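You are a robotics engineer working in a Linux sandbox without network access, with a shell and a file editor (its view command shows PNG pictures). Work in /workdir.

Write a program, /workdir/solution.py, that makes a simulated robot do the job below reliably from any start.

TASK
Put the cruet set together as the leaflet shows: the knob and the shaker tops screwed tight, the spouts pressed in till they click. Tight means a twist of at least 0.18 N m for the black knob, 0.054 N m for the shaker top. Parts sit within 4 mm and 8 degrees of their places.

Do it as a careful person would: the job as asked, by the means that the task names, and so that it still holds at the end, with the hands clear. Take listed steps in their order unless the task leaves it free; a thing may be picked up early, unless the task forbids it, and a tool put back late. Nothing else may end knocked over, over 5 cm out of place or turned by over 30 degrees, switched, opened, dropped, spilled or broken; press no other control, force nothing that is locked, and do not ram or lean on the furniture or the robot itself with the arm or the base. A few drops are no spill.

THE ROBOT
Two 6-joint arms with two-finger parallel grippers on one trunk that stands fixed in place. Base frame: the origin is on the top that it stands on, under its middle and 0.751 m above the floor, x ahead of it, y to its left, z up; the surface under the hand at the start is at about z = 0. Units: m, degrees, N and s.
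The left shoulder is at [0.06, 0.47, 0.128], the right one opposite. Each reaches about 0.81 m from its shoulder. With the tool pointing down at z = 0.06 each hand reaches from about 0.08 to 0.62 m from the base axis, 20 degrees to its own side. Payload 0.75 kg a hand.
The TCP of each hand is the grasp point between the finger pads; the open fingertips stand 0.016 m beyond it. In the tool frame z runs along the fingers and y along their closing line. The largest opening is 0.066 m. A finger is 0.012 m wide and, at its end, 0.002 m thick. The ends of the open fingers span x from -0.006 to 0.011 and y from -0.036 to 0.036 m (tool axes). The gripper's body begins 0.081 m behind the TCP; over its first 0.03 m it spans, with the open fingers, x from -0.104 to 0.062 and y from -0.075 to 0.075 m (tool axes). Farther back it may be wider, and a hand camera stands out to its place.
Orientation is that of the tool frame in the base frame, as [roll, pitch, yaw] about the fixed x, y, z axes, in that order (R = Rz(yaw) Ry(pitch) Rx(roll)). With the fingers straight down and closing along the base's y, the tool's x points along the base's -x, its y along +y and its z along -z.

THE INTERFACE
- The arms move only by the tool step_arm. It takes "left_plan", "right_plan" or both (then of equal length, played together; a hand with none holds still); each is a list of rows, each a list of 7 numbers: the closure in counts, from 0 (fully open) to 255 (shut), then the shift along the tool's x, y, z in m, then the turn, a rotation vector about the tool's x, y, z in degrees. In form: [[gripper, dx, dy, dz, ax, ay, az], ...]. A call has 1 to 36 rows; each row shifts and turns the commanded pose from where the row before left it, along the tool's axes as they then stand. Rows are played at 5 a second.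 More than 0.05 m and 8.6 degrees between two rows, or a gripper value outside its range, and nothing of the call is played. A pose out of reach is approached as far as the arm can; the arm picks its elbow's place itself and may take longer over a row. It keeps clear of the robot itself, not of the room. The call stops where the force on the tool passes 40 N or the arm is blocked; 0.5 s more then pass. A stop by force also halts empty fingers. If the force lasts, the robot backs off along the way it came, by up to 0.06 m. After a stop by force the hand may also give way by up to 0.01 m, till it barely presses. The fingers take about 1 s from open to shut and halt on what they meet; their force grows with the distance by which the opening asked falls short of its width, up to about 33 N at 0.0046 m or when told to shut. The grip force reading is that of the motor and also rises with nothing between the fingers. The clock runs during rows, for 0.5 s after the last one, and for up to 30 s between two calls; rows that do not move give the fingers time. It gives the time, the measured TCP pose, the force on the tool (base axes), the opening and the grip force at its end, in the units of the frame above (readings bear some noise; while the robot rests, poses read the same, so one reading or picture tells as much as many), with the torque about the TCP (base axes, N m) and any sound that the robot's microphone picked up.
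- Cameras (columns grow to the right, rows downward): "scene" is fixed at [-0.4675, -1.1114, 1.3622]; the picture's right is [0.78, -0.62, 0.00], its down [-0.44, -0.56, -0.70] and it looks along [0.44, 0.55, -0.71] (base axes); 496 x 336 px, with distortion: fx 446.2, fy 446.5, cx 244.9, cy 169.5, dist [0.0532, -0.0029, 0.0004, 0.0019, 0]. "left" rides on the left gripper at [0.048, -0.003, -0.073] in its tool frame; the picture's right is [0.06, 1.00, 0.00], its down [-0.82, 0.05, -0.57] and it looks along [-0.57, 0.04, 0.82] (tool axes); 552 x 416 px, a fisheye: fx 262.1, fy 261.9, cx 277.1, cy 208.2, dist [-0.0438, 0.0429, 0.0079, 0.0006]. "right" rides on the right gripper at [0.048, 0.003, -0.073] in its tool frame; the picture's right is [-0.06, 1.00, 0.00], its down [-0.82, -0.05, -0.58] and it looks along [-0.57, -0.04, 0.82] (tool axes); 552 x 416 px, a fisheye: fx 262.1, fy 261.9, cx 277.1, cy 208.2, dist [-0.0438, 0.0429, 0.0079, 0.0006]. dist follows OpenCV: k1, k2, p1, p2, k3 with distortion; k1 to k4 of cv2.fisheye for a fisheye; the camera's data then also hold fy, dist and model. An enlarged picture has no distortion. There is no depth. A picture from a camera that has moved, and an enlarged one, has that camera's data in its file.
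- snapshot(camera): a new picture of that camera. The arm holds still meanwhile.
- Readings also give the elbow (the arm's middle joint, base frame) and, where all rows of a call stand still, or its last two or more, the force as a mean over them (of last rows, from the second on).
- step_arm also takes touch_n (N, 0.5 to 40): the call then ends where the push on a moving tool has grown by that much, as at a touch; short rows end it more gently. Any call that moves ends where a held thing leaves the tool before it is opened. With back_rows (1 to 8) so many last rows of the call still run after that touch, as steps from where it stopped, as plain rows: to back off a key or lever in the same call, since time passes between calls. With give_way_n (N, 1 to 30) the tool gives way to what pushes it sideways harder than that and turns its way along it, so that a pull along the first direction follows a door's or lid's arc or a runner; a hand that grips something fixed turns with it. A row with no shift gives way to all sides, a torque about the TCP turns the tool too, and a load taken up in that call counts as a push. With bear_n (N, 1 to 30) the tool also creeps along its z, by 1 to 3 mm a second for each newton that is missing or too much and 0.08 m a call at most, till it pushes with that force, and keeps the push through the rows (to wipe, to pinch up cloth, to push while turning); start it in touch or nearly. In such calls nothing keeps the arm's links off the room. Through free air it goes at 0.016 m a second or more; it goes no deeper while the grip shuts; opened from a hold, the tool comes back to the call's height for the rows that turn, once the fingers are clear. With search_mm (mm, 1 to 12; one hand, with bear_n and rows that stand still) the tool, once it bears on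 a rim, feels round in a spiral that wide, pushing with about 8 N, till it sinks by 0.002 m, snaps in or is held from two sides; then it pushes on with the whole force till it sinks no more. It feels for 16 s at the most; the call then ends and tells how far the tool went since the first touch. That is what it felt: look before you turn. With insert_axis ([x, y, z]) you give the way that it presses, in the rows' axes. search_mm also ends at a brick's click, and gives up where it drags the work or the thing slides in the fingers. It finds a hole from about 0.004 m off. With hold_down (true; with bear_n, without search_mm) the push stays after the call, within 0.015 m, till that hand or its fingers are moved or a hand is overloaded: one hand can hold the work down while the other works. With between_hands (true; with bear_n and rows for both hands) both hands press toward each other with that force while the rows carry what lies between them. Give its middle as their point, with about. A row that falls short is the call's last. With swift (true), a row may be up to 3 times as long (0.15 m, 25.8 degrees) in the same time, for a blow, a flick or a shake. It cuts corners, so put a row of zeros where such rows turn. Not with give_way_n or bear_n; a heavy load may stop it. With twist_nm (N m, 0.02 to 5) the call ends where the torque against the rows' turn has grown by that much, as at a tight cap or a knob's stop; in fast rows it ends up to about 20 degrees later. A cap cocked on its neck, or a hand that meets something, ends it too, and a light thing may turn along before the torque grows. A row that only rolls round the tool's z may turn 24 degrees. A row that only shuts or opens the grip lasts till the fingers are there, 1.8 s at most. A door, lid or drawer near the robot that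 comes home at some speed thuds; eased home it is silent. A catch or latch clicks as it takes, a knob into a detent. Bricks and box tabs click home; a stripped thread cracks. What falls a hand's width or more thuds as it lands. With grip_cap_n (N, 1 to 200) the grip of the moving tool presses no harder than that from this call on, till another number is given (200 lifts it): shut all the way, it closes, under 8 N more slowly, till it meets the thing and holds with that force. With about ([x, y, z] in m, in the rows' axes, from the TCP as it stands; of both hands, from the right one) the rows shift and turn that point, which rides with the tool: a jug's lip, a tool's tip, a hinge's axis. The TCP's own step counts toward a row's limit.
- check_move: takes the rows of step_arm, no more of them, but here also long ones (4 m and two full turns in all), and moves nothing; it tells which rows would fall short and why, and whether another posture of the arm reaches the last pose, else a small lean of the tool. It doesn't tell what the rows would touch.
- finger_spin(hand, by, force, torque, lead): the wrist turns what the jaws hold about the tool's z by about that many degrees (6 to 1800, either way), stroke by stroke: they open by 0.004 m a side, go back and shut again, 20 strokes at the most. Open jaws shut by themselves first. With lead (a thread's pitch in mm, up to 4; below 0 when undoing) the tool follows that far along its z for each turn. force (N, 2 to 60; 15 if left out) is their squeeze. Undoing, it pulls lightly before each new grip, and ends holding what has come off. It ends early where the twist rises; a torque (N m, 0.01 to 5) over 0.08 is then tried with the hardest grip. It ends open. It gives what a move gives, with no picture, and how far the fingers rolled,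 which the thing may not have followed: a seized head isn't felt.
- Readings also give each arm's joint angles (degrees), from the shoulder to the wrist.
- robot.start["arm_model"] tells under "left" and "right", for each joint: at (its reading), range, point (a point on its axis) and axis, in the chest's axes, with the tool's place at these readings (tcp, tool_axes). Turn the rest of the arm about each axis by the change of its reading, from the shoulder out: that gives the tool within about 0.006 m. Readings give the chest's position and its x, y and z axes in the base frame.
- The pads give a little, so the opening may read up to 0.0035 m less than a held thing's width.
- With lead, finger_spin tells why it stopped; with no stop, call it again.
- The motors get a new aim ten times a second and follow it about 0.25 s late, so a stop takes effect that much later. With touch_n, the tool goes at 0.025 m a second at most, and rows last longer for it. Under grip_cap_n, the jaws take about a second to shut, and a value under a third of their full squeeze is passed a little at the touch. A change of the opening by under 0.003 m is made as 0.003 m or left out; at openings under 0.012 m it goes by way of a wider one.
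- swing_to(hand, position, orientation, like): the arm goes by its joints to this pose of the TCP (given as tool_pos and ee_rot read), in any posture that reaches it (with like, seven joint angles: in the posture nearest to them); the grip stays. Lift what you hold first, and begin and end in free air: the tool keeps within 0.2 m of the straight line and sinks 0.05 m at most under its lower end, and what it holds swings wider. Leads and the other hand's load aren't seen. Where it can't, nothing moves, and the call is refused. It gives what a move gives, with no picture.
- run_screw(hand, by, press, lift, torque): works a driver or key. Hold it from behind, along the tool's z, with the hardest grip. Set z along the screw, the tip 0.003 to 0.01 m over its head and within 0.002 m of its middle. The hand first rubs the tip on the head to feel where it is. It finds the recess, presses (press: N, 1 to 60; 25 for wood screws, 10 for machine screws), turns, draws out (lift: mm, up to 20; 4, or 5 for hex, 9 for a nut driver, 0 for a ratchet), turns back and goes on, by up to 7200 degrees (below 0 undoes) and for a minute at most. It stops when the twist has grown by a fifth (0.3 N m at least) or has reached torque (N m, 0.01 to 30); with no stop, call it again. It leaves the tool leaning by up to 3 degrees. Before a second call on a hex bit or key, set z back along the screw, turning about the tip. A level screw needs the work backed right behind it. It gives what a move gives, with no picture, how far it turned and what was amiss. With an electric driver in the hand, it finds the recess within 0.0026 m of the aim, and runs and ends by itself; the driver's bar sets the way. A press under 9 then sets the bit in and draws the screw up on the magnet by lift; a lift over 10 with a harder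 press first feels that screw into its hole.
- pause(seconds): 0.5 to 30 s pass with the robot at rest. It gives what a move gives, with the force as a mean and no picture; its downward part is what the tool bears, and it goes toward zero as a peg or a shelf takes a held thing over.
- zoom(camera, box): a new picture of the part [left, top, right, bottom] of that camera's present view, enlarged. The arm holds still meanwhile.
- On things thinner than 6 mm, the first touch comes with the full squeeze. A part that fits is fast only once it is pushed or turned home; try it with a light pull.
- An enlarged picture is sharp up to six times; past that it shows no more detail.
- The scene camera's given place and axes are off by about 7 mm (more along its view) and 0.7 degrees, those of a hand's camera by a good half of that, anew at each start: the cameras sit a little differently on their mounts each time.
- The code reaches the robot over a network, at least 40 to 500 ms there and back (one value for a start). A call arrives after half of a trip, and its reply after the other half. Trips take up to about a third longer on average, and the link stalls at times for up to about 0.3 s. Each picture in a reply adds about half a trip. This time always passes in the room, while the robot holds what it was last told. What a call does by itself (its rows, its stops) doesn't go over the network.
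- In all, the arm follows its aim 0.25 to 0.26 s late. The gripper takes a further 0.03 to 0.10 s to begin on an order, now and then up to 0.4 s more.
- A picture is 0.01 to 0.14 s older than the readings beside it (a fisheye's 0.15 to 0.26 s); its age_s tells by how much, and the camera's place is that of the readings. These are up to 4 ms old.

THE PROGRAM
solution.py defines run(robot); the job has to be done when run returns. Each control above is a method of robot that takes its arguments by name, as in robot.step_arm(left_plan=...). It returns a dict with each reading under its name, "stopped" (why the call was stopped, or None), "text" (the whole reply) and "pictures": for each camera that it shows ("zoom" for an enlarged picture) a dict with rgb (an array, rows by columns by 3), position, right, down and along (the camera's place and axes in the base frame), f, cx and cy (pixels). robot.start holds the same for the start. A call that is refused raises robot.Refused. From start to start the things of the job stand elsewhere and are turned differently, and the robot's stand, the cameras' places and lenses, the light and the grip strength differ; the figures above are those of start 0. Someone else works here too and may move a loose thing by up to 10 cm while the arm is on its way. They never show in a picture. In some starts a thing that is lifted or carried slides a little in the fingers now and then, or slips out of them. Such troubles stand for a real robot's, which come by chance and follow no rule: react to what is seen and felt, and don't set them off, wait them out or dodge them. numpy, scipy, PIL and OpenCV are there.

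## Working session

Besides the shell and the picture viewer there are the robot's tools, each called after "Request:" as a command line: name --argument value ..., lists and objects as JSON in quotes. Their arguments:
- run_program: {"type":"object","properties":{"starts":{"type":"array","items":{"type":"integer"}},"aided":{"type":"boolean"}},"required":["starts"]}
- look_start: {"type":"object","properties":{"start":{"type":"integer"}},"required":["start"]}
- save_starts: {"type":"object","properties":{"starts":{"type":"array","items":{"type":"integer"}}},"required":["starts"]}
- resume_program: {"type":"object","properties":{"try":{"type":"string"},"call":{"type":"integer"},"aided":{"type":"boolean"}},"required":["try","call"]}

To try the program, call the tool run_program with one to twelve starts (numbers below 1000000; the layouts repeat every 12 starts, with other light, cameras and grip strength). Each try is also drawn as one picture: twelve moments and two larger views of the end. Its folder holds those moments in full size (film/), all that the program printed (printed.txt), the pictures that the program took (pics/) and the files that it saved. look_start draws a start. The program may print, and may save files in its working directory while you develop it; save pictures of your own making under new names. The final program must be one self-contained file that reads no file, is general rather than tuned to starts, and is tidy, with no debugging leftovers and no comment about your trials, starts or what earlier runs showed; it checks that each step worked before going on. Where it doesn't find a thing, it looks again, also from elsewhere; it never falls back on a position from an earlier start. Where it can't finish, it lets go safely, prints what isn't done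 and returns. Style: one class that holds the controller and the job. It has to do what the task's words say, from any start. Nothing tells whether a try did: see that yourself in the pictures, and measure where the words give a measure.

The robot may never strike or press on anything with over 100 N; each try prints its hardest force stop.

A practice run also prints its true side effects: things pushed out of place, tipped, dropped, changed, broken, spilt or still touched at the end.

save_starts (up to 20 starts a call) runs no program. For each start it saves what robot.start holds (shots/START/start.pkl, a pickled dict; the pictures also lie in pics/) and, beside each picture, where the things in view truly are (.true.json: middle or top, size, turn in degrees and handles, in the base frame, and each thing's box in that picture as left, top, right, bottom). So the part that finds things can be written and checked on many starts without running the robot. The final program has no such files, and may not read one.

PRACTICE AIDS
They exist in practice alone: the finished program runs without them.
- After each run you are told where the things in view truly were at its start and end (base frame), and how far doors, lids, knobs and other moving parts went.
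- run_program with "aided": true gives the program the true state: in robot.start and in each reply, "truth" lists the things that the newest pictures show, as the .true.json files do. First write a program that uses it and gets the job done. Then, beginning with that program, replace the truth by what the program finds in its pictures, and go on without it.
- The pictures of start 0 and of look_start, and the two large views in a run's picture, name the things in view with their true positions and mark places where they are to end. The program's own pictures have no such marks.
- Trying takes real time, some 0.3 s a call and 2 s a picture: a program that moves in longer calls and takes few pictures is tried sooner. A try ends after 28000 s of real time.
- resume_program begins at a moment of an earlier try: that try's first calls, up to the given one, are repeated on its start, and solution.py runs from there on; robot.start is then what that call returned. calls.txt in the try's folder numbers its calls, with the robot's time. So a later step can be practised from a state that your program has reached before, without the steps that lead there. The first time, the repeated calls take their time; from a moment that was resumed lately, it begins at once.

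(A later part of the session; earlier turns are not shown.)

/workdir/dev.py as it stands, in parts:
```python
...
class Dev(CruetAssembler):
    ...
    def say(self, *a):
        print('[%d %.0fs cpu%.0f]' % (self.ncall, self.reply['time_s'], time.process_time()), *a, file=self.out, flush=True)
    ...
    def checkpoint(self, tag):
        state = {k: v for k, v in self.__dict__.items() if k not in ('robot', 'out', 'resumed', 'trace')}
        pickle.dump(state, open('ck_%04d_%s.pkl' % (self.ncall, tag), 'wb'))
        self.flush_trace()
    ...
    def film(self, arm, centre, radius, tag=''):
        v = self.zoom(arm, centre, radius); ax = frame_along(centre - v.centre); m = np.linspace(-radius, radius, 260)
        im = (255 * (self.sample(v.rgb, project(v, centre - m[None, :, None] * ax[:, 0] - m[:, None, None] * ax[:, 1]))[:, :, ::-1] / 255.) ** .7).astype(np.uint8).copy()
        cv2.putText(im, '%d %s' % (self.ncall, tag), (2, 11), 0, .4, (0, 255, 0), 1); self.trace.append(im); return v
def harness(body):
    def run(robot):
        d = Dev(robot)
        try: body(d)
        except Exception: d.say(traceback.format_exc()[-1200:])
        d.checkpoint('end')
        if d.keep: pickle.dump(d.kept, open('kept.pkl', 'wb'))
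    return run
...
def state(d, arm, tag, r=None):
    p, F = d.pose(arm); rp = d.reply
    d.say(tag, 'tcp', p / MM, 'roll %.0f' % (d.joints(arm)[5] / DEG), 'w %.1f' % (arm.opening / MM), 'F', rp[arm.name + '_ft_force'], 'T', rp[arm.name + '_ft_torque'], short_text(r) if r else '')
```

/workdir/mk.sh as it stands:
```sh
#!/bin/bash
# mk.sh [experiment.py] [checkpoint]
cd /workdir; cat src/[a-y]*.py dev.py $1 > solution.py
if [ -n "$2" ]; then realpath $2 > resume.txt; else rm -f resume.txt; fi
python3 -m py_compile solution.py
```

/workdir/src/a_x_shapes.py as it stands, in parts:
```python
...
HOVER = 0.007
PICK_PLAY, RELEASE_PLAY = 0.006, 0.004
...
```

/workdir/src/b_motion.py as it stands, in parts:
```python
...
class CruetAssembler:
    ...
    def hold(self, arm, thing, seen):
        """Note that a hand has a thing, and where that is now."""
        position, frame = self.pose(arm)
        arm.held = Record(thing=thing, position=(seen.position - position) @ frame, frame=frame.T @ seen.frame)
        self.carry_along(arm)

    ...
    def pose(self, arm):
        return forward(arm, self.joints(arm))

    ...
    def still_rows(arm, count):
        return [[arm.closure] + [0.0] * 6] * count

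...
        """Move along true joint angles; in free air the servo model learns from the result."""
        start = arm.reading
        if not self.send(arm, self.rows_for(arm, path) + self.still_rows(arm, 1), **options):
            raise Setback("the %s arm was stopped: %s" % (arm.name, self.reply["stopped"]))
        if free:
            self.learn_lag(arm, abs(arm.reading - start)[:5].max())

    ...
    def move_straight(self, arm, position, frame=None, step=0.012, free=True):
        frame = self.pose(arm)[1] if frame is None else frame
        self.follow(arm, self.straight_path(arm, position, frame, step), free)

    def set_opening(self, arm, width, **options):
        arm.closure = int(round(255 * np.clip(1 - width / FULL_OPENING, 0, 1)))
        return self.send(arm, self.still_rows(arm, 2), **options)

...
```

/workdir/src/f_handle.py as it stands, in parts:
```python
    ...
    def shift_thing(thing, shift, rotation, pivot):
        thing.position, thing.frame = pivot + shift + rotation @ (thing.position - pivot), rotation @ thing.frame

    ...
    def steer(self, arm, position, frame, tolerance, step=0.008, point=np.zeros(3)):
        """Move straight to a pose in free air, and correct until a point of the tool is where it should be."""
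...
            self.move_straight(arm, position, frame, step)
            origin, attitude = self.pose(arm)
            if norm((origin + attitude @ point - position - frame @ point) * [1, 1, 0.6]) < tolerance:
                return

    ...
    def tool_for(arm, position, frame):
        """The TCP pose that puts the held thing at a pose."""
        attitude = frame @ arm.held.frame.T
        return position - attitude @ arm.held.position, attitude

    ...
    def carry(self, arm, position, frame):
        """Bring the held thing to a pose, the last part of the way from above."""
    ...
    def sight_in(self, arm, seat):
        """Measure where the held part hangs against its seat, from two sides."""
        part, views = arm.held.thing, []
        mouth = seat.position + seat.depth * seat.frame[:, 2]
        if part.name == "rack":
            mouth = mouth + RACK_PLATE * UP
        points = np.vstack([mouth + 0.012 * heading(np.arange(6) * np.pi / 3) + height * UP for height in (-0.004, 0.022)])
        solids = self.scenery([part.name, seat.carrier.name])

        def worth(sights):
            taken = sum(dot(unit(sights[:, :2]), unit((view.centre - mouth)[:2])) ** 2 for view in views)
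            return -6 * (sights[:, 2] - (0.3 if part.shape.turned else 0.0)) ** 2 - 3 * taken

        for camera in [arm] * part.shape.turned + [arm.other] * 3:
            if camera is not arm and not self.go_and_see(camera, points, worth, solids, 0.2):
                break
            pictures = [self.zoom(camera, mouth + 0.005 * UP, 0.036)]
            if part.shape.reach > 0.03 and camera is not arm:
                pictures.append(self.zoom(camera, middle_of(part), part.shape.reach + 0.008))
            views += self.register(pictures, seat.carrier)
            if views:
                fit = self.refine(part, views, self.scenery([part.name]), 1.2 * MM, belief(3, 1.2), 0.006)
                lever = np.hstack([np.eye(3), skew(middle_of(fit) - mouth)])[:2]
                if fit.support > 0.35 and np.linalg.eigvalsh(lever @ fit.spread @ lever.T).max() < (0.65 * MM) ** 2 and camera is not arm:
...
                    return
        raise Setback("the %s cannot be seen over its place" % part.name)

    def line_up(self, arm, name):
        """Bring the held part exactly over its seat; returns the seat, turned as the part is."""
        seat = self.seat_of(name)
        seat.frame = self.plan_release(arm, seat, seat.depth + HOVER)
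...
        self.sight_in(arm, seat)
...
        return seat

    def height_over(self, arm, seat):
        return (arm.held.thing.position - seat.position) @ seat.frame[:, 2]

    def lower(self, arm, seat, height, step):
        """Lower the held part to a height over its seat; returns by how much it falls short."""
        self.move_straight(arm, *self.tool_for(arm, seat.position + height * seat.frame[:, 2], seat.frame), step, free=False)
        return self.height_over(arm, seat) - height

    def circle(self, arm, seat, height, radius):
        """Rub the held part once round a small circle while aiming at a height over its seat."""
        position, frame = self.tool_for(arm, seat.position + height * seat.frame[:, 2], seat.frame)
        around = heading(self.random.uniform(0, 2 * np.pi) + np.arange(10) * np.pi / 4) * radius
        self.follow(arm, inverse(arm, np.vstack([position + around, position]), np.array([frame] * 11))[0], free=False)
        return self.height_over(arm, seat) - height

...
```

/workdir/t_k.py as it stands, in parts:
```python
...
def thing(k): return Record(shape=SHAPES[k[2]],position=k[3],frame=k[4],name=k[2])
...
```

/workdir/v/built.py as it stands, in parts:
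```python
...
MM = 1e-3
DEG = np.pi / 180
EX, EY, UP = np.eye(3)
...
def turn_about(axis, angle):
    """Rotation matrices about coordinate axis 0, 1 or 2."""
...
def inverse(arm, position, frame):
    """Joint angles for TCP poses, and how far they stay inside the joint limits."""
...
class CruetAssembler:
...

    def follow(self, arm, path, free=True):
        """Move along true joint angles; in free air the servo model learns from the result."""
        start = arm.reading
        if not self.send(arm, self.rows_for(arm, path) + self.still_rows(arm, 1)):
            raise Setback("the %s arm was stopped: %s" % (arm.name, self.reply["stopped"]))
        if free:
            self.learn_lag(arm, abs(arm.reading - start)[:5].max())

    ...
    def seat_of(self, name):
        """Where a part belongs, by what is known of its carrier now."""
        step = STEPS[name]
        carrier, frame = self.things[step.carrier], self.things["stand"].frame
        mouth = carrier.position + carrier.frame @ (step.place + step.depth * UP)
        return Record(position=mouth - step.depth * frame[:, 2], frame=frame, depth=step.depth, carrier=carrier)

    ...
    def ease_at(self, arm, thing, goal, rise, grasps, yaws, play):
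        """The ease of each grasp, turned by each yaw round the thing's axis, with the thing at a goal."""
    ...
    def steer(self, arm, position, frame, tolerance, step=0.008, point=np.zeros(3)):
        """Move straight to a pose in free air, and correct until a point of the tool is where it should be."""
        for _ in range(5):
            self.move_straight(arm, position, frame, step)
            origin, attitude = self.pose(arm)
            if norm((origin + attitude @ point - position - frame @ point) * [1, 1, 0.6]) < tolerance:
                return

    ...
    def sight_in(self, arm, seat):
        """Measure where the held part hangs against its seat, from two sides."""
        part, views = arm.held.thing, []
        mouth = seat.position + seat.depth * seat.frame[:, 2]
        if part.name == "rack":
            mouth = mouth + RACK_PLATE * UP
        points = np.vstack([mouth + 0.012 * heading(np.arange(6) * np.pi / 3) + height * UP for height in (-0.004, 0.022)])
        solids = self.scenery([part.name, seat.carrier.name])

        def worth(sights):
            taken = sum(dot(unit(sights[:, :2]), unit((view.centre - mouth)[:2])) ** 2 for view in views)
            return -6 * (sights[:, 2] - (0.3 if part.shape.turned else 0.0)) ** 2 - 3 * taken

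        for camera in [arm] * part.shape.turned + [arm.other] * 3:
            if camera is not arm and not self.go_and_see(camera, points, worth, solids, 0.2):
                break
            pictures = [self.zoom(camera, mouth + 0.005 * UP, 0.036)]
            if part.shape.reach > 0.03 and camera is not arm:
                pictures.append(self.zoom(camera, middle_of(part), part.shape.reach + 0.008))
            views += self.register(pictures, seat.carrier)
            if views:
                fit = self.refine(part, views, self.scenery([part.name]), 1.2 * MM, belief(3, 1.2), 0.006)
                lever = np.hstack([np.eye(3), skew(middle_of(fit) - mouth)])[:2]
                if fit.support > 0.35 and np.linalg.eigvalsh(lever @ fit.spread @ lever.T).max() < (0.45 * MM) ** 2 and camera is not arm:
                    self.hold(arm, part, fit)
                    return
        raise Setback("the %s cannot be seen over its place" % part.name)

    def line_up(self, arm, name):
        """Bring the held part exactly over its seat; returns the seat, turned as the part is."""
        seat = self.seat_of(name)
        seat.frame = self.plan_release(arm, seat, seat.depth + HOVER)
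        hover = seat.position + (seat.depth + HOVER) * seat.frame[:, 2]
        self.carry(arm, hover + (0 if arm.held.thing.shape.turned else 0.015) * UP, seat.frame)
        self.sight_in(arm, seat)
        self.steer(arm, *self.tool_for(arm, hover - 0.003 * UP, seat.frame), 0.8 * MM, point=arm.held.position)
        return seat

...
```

View /workdir/runs/021_start0/trace0.jpg

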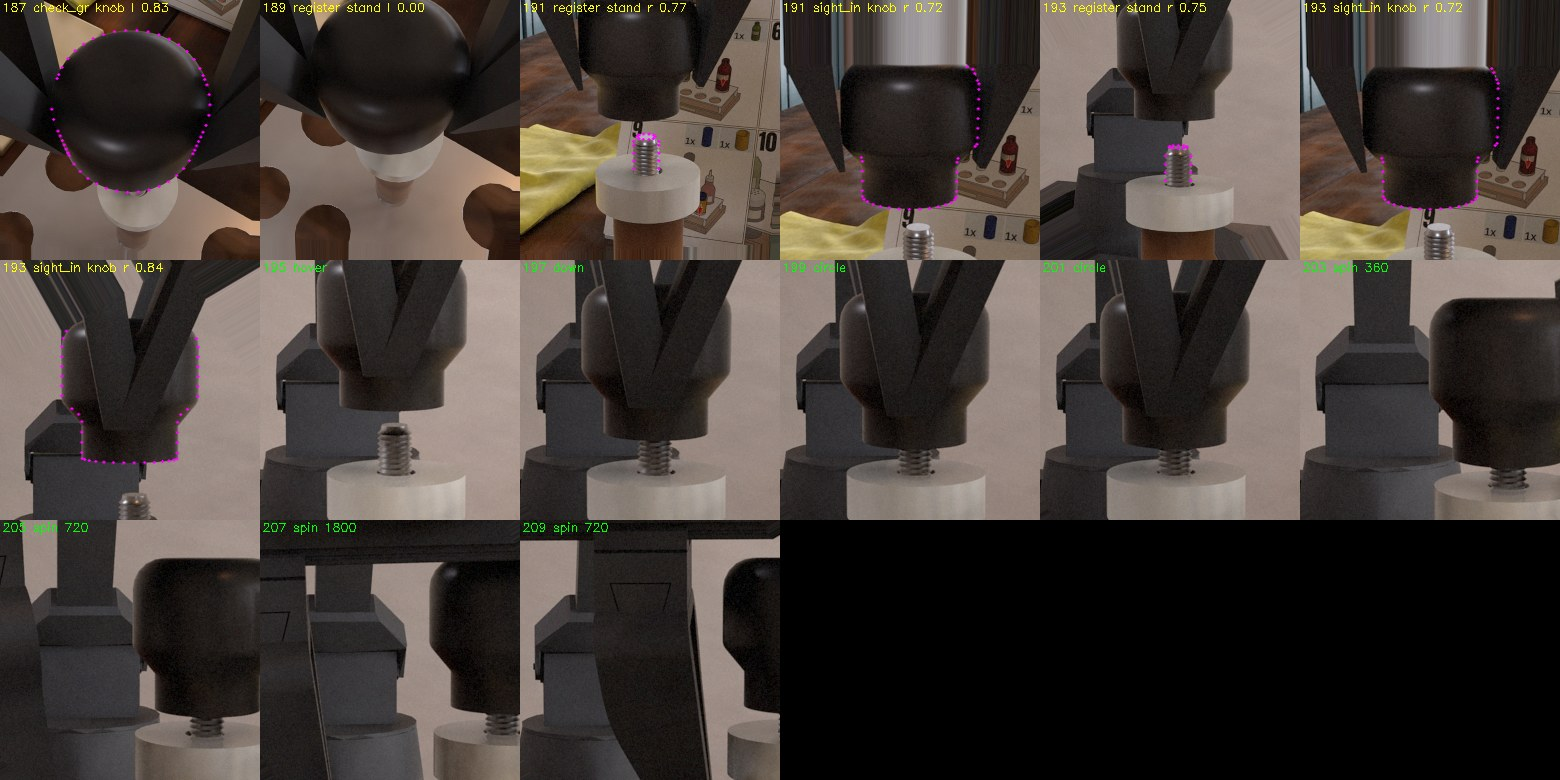

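```bash
cd /workdir
python3 - <<'E'
p='src/f_handle.py'; s=open(p).read()
s=s.replace('''                    self.hold(arm, part, fit)
                    return
''','''                    self.shift_thing(part, np.zeros(3), fit.frame @ part.frame.T, self.pose(arm)[0])
                    self.hold(arm, part, part)
                    seat.position = seat.position + part.position - fit.position
                    return
''')
s=s.replace('''        hover = seat.position + (seat.depth + HOVER) * seat.frame[:, 2]
        self.carry(arm, hover + (0 if arm.held.thing.shape.turned else 0.015) * UP, seat.frame)
        self.sight_in(arm, seat)
        self.steer(arm, *self.tool_for(arm, hover - 0.003 * UP, seat.frame), 0.8 * MM, point=arm.held.position)
''','''        rise = seat.depth + (HOVER if arm.held.thing.shape.turned else 3 * HOVER)
        self.carry(arm, seat.position + rise * UP, seat.frame)
        self.sight_in(arm, seat)
        self.steer(arm, *self.tool_for(arm, seat.position + (seat.depth + 0.004) * UP, seat.frame), MM, point=arm.held.position)
''')
s=s.replace("        for _ in range(5):\n            self.move_straight(arm, position, frame, step)","        for _ in range(4):\n            self.move_straight(arm, position, frame, step)")
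open(p,'w').write(s)
p='src/b_motion.py'; s=open(p).read()
s=s.replace('''    def follow(self, arm, path, free=True):''','''    def follow(self, arm, path, free=True, **options):''').replace("self.still_rows(arm, 1)):","self.still_rows(arm, 1), **options):")
open(p,'w').write(s)
E
cat > src/g_screw.py <<'E'

    # ------------------------------------------------------------------ screwing

    def stroke_range(self, arm, thing, seat, grasp):
        """The widest range of yaws, from high to low, through which a grasp can turn a seated thing."""
        yaws = np.arange(72) * 5 * DEG
        ease, positions, frames = (part[0] for part in self.ease_at(arm, thing, seat, 0, [grasp], yaws, RELEASE_PLAY))
        q = inverse(arm, positions, frames)[0]
        good = (ease > 0.3) & (np.roll(ease, -1) > 0.3) & (abs(np.roll(q, -1, 0) - q).max(1) < 25 * DEG)
        lengths = [np.argmin(np.r_[np.roll(good, -k), False]) for k in range(72)]
        first = int(np.argmax(lengths))
        return yaws[first] + lengths[first] * 5 * DEG, yaws[first]

    def orbit(self, arm, seat, grasp, yaws, heights):
        """Joint angles of a grasp on a thing that is turned by yaws and raised by heights from its seat."""
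        spins = seat.frame @ turn_about(2, yaws)
        return inverse(arm, seat.position + spins @ grasp.position + np.outer(heights, seat.frame[:, 2]), spins @ grasp.frame)[0]
E
cat > x3.py <<'E'
def body(d):
    L, R = d.arms; t = L.held.thing
    seat = d.seat = d.line_up(L, 'knob'); c = d.seat_of('knob').position + .018 * UP
    d.lower(L, seat, .006, .002); d.circle(L, seat, .005, .001); d.film(R, c, .03, 'on'); state(d, L, 'on')
    g = Record(position=-L.held.position @ L.held.frame, frame=L.held.frame.T, width=L.grasp.width, retreat=.005)
    hi, lo = d.stroke_range(L, t, seat, g); yaw = hi - (hi % (2 * np.pi)); yaw += 2 * np.pi * (yaw < lo - .1) ; d.say(hi / DEG, lo / DEG, yaw / DEG)
    h = d.height_over(L, seat); total = 0
    for k in range(9):
        while yaw > lo + 10 * DEG:
            tq = L.name + '_ft_torque'; tight = abs(d.reply[tq][2]) > .07
            by = min(yaw - lo, (6 if tight else 24 if h < .0015 else 96) * DEG); n = int(by / (8.1 * DEG)) + 1; y = yaw - by * np.arange(1, n + 1) / n
            d.follow(L, d.orbit(L, seat, g, y, h - .0015 + 0 * y), free=False); yaw -= by; total += by; h -= by / 2 / np.pi * .0015
            d.say('turned %.0f h %.1f read %.1f lag %.2f' % (total / DEG, h / MM, d.height_over(L, seat) / MM, (L.command - L.reading)[5] / DEG), 'T', d.reply[tq], 'F', d.reply['left_ft_force'], (t.position - seat.position)[:2] / MM)
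            if tight: d.film(R, c, .03, 'T %.2f' % d.reply[tq][2]); d.n_tight = getattr(d, 'n_tight', 0) + 1
            if getattr(d, 'n_tight', 0) > 12 or abs(d.reply[tq][2]) > .5: return
        d.film(R, c, .03, 'turned %.0f' % (total / DEG))
        d.set_opening(L, g.width + .010); y = np.linspace(yaw, hi, 40)[1:]; yaw = hi
        d.follow(L, d.orbit(L, seat, g, y, h + 0 * y)); d.set_opening(L, 0); state(d, L, 'regrip'); d.seat = seat; d.g = g; d.h = h; d.checkpoint('regrip%d' % k)
run = harness(body)
E
./mk.sh x3.py runs/020_start0/ck_0185_knob_held.pkl
```

```text
(no output)
```

Request:
resume_program --try "020_start0" --call 185

```text
start 0: the program ran to its end; ended at 534 s after 122 calls; force stops 0; side effects: cruet knob is still touched; picture: runs/022_start0/film.png
truly, at the start (base frame, m): cruet stand middle [0.282, 0.007, 0.091], turned -92.0 degrees; holed rack middle [0.376, 0.29, 0.036], turned -90.0 degrees; wooden stem middle [0.274, 0.39, 0.058], turned -90.0 degrees; white collar middle [0.269, 0.325, 0.015], turned -90.0 degrees; oil bottle middle [0.419, -0.165, 0.064], turned 56.0 degrees; vinegar bottle middle [0.437, -0.453, 0.022], turned -177.0 degrees; salt caster middle [0.339, -0.18, 0.044], turned -75.0 degrees; pepper caster middle [0.324, -0.256, 0.044], turned 153.0 degrees; sugar caster middle [0.12, -0.344, 0.018], turned -87.0 degrees; mustard pot middle [0.49, -0.246, 0.018], turned -88.0 degrees; blue liner middle [0.257, 0.211, 0.037], turned 113.0 degrees; mustard lid middle [0.205, 0.168, 0.018], turned -93.0 degrees; mustard dipper middle [0.219, -0.34, 0.05], turned -90.0 degrees; black knob middle [0.269, 0.26, 0.027], turned -90.0 degrees; pouring spout middle [0.285, -0.339, 0.022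], turned -114.0 degrees; pouring spout middle [0.251, -0.241, 0.022], turned 102.0 degrees
truly, at the end (base frame, m): cruet stand middle [0.26, 0.011, 0.091], turned -95.0 degrees; holed rack middle [0.26, 0.01, 0.04], turned -95.0 degrees; wooden stem middle [0.272, 0.009, 0.113], turned 153.0 degrees; white collar middle [0.272, 0.009, 0.166], turned -79.0 degrees; vinegar bottle middle [0.437, -0.453, 0.022], turned -177.0 degrees; pepper caster middle [0.324, -0.256, 0.044], turned 153.0 degrees; sugar caster middle [0.12, -0.344, 0.018], turned -87.0 degrees; mustard pot middle [0.49, -0.246, 0.018], turned -88.0 degrees; blue liner middle [0.257, 0.211, 0.037], turned 114.0 degrees; mustard lid middle [0.205, 0.168, 0.018], turned -93.0 degrees; black knob middle [0.272, 0.009, 0.188], turned -134.0 degrees; pouring spout middle [0.285, -0.339, 0.022], turned -114.0 degrees; shaker top middle [0.209, 0.39, 0.019], turned -90.0 degrees; shaker top middle [0.14, 0.273, 0.009], turned 124.0 degrees; shaker top middle [0.209, 0.256, 0.019], turned -90.0 degrees; bottle board middle [0.314, -0.27, 0.027], turned -90.0 degrees
```

```bash
cd /workdir; tail -n +6 runs/022_start0/out.txt
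```

```text
[193 324s cpu1]    sight_in knob sup 0.77 n 75 d [-1.72  1.35  1.91] rot [-0.27 -0.07  0.  ] sh [0.9 0.5] sd [0.37 0.37 0.32]
[195 326s cpu1]   steer 2 [ 0.49 -0.2  -1.25]
[196 328s cpu1]   lower to 6.0 short 1.2 off [-0.14  0.21] F [2.3, -6.7, 2.3]
[197 331s cpu1]   circle 1.0 at 5.0 short 2.2 off [-0.02  0.2 ] F [-3.7, 5.4, -0.2]
[198 331s cpu1] on tcp [267.45   6.44 200.93] roll -92 w 32.7 F [-3.7, 5.4, -0.2] T [-0.26, -0.11, 0.0] 
[198 331s cpu1] 430.0 105.0 360.0
[199 334s cpu1] turned 96 h 6.8 read 7.0 lag 0.44 T [-0.03, 0.14, 0.04] F [2.0, -6.2, 0.1] [ 0.28 -0.31]
[200 338s cpu1] turned 192 h 6.4 read 6.6 lag 0.28 T [-0.09, 0.04, 0.03] F [2.0, -4.4, -3.9] [-0.15  0.23]
[201 340s cpu1] turned 255 h 6.1 read 6.4 lag 0.30 T [-0.06, -0.01, 0.01] F [-2.8, 4.1, -1.8] [0.03 1.02]
[206 353s cpu1] regrip tcp [267.68   7.39 200.45] roll -162 w 32.7 F [2.1, -6.2, 2.4] T [0.06, 0.04, -0.03] 
[207 357s cpu1] turned 351 h 5.7 read 6.3 lag 0.43 T [-0.03, 0.06, 0.06] F [-0.5, 2.7, 7.2] [0.41 1.3 ]
[208 360s cpu1] turned 447 h 5.3 read 6.1 lag 0.46 T [-0.05, -0.11, 0.04] F [2.6, -3.3, -0.4] [1.64 0.98]
[209 363s cpu1] turned 543 h 4.9 read 5.8 lag 0.35 T [-0.02, 0.07, 0.05] F [-0.7, 3.4, -0.5] [0.56 1.38]
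[210 365s cpu1] turned 580 h 4.7 read 5.6 lag 0.53 T [0.23, -0.08, 0.03] F [-1.6, 3.0, 0.4] [0.31 1.27]
[215 378s cpu1] regrip tcp [267.55   7.28 199.86] roll -162 w 32.7 F [0.8, -2.5, 0.7] T [-0.03, 0.01, 0.04] 
[216 382s cpu1] turned 676 h 4.3 read 5.6 lag 0.40 T [0.1, 0.06, 0.05] F [-2.7, 4.2, 11.6] [0.15 2.66]
[217 385s cpu1] turned 772 h 3.9 read 5.2 lag 0.31 T [0.11, -0.19, 0.01] F [0.7, -1.2, 1.8] [2.66 3.47]
[218 388s cpu1] turned 868 h 3.5 read 4.8 lag 0.32 T [-0.18, -0.03, 0.02] F [-1.2, 2.8, -0.6] [2.68 1.52]
[219 390s cpu1] turned 905 h 3.4 read 4.9 lag 0.46 T [-0.2, 0.12, 0.02] F [-1.9, 5.5, 1.1] [1.74 0.84]
[224 403s cpu1] regrip tcp [268.21   8.1  197.57] roll -161 w 32.7 F [1.2, -3.0, 0.0] T [-0.03, 0.01, 0.02] 
[225 407s cpu1] turned 1001 h 3.0 read 3.6 lag 0.46 T [0.0, -0.07, 0.01] F [-2.2, 5.3, 5.4] [1.08 2.63]
[226 410s cpu1] turned 1097 h 2.6 read 2.9 lag 0.48 T [0.06, -0.14, 0.05] F [0.7, -1.9, 0.2] [1.12 1.59]
[227 413s cpu1] turned 1193 h 2.2 read 2.5 lag 0.40 T [0.12, 0.04, 0.04] F [-1.1, 2.7, 1.1] [0.64 1.06]
[228 415s cpu1] turned 1230 h 2.0 read 2.5 lag 0.38 T [0.08, -0.01, 0.04] F [-1.1, 2.9, 0.2] [0.02 0.47]
[233 428s cpu1] regrip tcp [266.49   6.72 196.19] roll -161 w 32.7 F [-1.0, 1.6, 0.6] T [-0.14, -0.02, 0.03] 
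[234 431s cpu1] turned 1326 h 1.6 read 2.4 lag 0.42 T [-0.19, -0.02, 0.08] F [-3.2, 7.9, 5.0] [-0.28  1.65]
[235 432s cpu1] turned 1332 h 1.6 read 2.0 lag 0.21 T [0.13, 0.09, -0.01] F [1.8, -2.2, 2.8] [0.66 2.05]
[237 436s cpu1] turned 1428 h 1.2 read 1.8 lag 0.28 T [0.0, 0.06, 0.04] F [3.6, -3.5, 1.1] [5.23 1.85]
[238 437s cpu1] turned 1452 h 1.1 read 1.9 lag 0.52 T [0.04, 0.14, 0.03] F [3.2, -3.9, 1.5] [5.67 1.3 ]
[239 438s cpu1] turned 1476 h 1.0 read 2.0 lag 0.29 T [-0.09, -0.09, 0.05] F [1.8, -2.8, -0.7] [4.09 1.86]
[240 440s cpu1] turned 1500 h 0.9 read 1.4 lag 0.44 T [-0.4, -0.1, 0.02] F [-2.3, 8.7, -0.5] [3.97 1.41]
[241 441s cpu1] turned 1524 h 0.8 read 1.1 lag 0.11 T [-0.06, -0.03, 0.0] F [-1.2, 4.0, -0.4] [3.34 0.3 ]
[242 443s cpu1] turned 1548 h 0.7 read 1.1 lag 0.24 T [-0.15, 0.01, 0.05] F [-1.1, 3.5, 0.0] [2.75 0.03]
[247 456s cpu1] regrip tcp [268.69   6.38 195.97] roll -162 w 32.7 F [2.3, -5.7, 1.2] T [0.08, 0.04, 0.0] 
[248 457s cpu1] turned 1572 h 0.6 read 2.1 lag 0.53 T [-0.21, -0.26, 0.03] F [-3.2, 7.3, -0.1] [ 0.43 -0.37]
[249 459s cpu1] turned 1596 h 0.5 read 1.9 lag 0.69 T [-0.24, -0.16, 0.02] F [-1.1, 2.7, 4.0] [0.39 0.2 ]
[250 460s cpu1] turned 1620 h 0.4 read 1.7 lag 0.43 T [-0.21, 0.01, 0.03] F [0.6, -1.0, 1.5] [-0.07  1.07]
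[251 462s cpu1] turned 1644 h 0.3 read 1.4 lag 0.58 T [-0.08, 0.08, 0.04] F [0.4, 0.1, 2.0] [-0.01  2.12]
[252 463s cpu1] turned 1668 h 0.2 read 1.6 lag 0.72 T [0.12, -0.06, 0.04] F [2.1, -0.1, 3.2] [0.47 2.59]
[253 464s cpu1] turned 1692 h 0.1 read 1.5 lag 0.70 T [0.0, 0.17, 0.06] F [2.3, 0.3, 2.3] [2.8  2.56]
[254 466s cpu1] turned 1716 h 0.0 read 1.3 lag 0.48 T [-0.01, 0.29, 0.04] F [2.5, -2.2, 2.9] [3.72 2.35]
[255 467s cpu1] turned 1740 h -0.1 read 1.1 lag 0.21 T [0.12, 0.27, 0.09] F [3.1, -4.0, 1.3] [4.75 2.3 ]
[256 468s cpu1] turned 1746 h -0.1 read 1.0 lag 0.59 T [0.08, 0.1, 0.01] F [2.4, -0.6, 7.0] [4.99 2.14]
[258 470s cpu2] turned 1770 h -0.2 read 0.8 lag 0.55 T [0.32, 0.25, 0.04] F [5.3, -6.1, 4.1] [5.56 1.44]
[259 471s cpu2] turned 1794 h -0.3 read 0.8 lag 0.32 T [-0.03, 0.05, 0.03] F [3.5, -5.7, 11.4] [5.97 0.69]
[260 473s cpu2] turned 1818 h -0.4 read 0.7 lag 0.57 T [-0.07, 0.01, 0.04] F [2.0, -3.1, 2.4] [6.09 0.26]
[261 474s cpu2] turned 1842 h -0.5 read 0.7 lag 0.12 T [-0.14, 0.08, 0.08] F [2.0, -1.1, 0.7] [ 5.42 -0.49]
[262 475s cpu2] turned 1848 h -0.5 read 0.5 lag 0.63 T [-0.18, 0.14, 0.05] F [5.1, -8.2, 8.6] [ 5.54 -0.69]
[264 477s cpu2] turned 1872 h -0.6 read 0.4 lag 0.38 T [-0.24, 0.17, 0.03] F [0.9, 0.2, 0.8] [ 4.51 -1.17]
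[269 490s cpu2] regrip tcp [270.27   7.92 192.55] roll -162 w 32.7 F [3.9, -6.9, 1.5] T [0.09, 0.09, -0.03] 
[270 491s cpu2] turned 1896 h -0.7 read -1.3 lag 0.46 T [-0.14, -0.21, 0.01] F [-3.4, 7.6, 1.0] [2.37 1.58]
[271 493s cpu2] turned 1920 h -0.8 read -1.4 lag 0.20 T [-0.2, -0.17, 0.03] F [-1.7, 5.1, -0.8] [2.51 1.77]
[272 494s cpu2] turned 1944 h -0.9 read -1.2 lag 0.44 T [-0.18, -0.03, 0.06] F [1.3, 0.2, 0.3] [2.05 2.23]
[273 496s cpu2] turned 1968 h -1.0 read -1.3 lag 0.49 T [-0.21, 0.09, 0.03] F [1.7, -1.1, -0.8] [2.29 2.12]
[274 497s cpu2] turned 1992 h -1.1 read -1.3 lag 0.23 T [-0.23, -0.02, 0.04] F [1.3, -3.2, -0.4] [2.46 2.22]
[275 499s cpu2] turned 2016 h -1.2 read -1.5 lag 0.23 T [0.13, 0.09, 0.01] F [3.1, -5.3, 3.7] [2.66 2.13]
[276 500s cpu2] turned 2040 h -1.3 read -1.7 lag 0.23 T [0.1, 0.2, 0.02] F [3.5, -4.8, 2.6] [2.4  2.15]
[277 501s cpu2] turned 2064 h -1.4 read -1.8 lag 0.32 T [-0.09, -0.17, 0.03] F [1.9, -0.6, 0.4] [2.32 1.95]
[278 503s cpu2] turned 2088 h -1.5 read -1.9 lag 0.36 T [-0.19, -0.22, 0.04] F [1.1, 0.0, 0.5] [2.34 1.7 ]
[279 504s cpu2] turned 2112 h -1.6 read -2.0 lag 0.63 T [0.32, 0.16, 0.03] F [2.4, -5.1, 2.7] [2.18 1.54]
[280 506s cpu2] turned 2136 h -1.7 read -2.1 lag 0.48 T [-0.4, -0.11, 0.05] F [-2.7, 7.5, 0.6] [1.95 1.47]
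[281 507s cpu2] turned 2160 h -1.8 read -2.0 lag 1.06 T [-0.16, -0.04, 0.1] F [0.1, 4.0, 0.6] [1.74 1.43]
[282 508s cpu2] turned 2166 h -1.9 read -2.0 lag 0.97 T [0.33, 0.0, 0.16] F [0.7, 0.1, 11.8] [1.79 1.36]
[284 510s cpu2] turned 2172 h -1.9 read -2.0 lag 1.66 T [-0.12, 0.07, 0.22] F [-1.7, 8.5, 0.0] [1.73 1.33]
[286 511s cpu2] turned 2178 h -1.9 read -2.2 lag 2.37 T [-0.24, 0.08, 0.36] F [-2.1, 6.3, 0.4] [1.93 1.19]
[288 512s cpu2] turned 2184 h -1.9 read -2.1 lag 3.28 T [0.11, -0.01, 0.48] F [3.0, -4.6, 2.0] [1.89 1.24]
[290 513s cpu2] turned 2190 h -2.0 read -2.2 lag 2.89 T [0.06, 0.06, 0.37] F [2.9, -2.9, 1.2] [1.71 1.46]
[296 526s cpu2] regrip tcp [269.11   7.43 191.83] roll -161 w 32.7 F [2.1, -5.4, 2.5] T [0.04, 0.14, -0.03] 
[297 527s cpu2] turned 2214 h -2.1 read -2.0 lag 2.54 T [-0.12, -0.06, 0.41] F [-3.4, 5.6, 0.0] [1.14 0.24]
[298 528s cpu2] turned 2220 h -2.1 read -1.9 lag 3.03 T [0.07, 0.11, 0.42] F [1.7, -6.1, 2.8] [ 0.76 -0.11]
[300 530s cpu2] turned 2226 h -2.1 read -2.1 lag 2.11 T [0.07, 0.05, 0.31] F [1.4, -5.3, 2.6] [ 0.83 -0.28]
[302 531s cpu2] turned 2232 h -2.1 read -2.1 lag 2.22 T [-0.06, -0.12, 0.36] F [-2.8, 6.8, 0.3] [-0.3   0.23]
[304 532s cpu2] turned 2238 h -2.2 read -2.2 lag 2.19 T [0.11, 0.11, 0.32] F [-2.2, 3.5, 10.6] [-1.23 -0.74]
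[306 534s cpu2] turned 2244 h -2.2 read -2.1 lag 2.19 T [-0.07, 0.0, 0.3] F [-1.1, -2.2, 1.2] [-2.91 -1.56]
```

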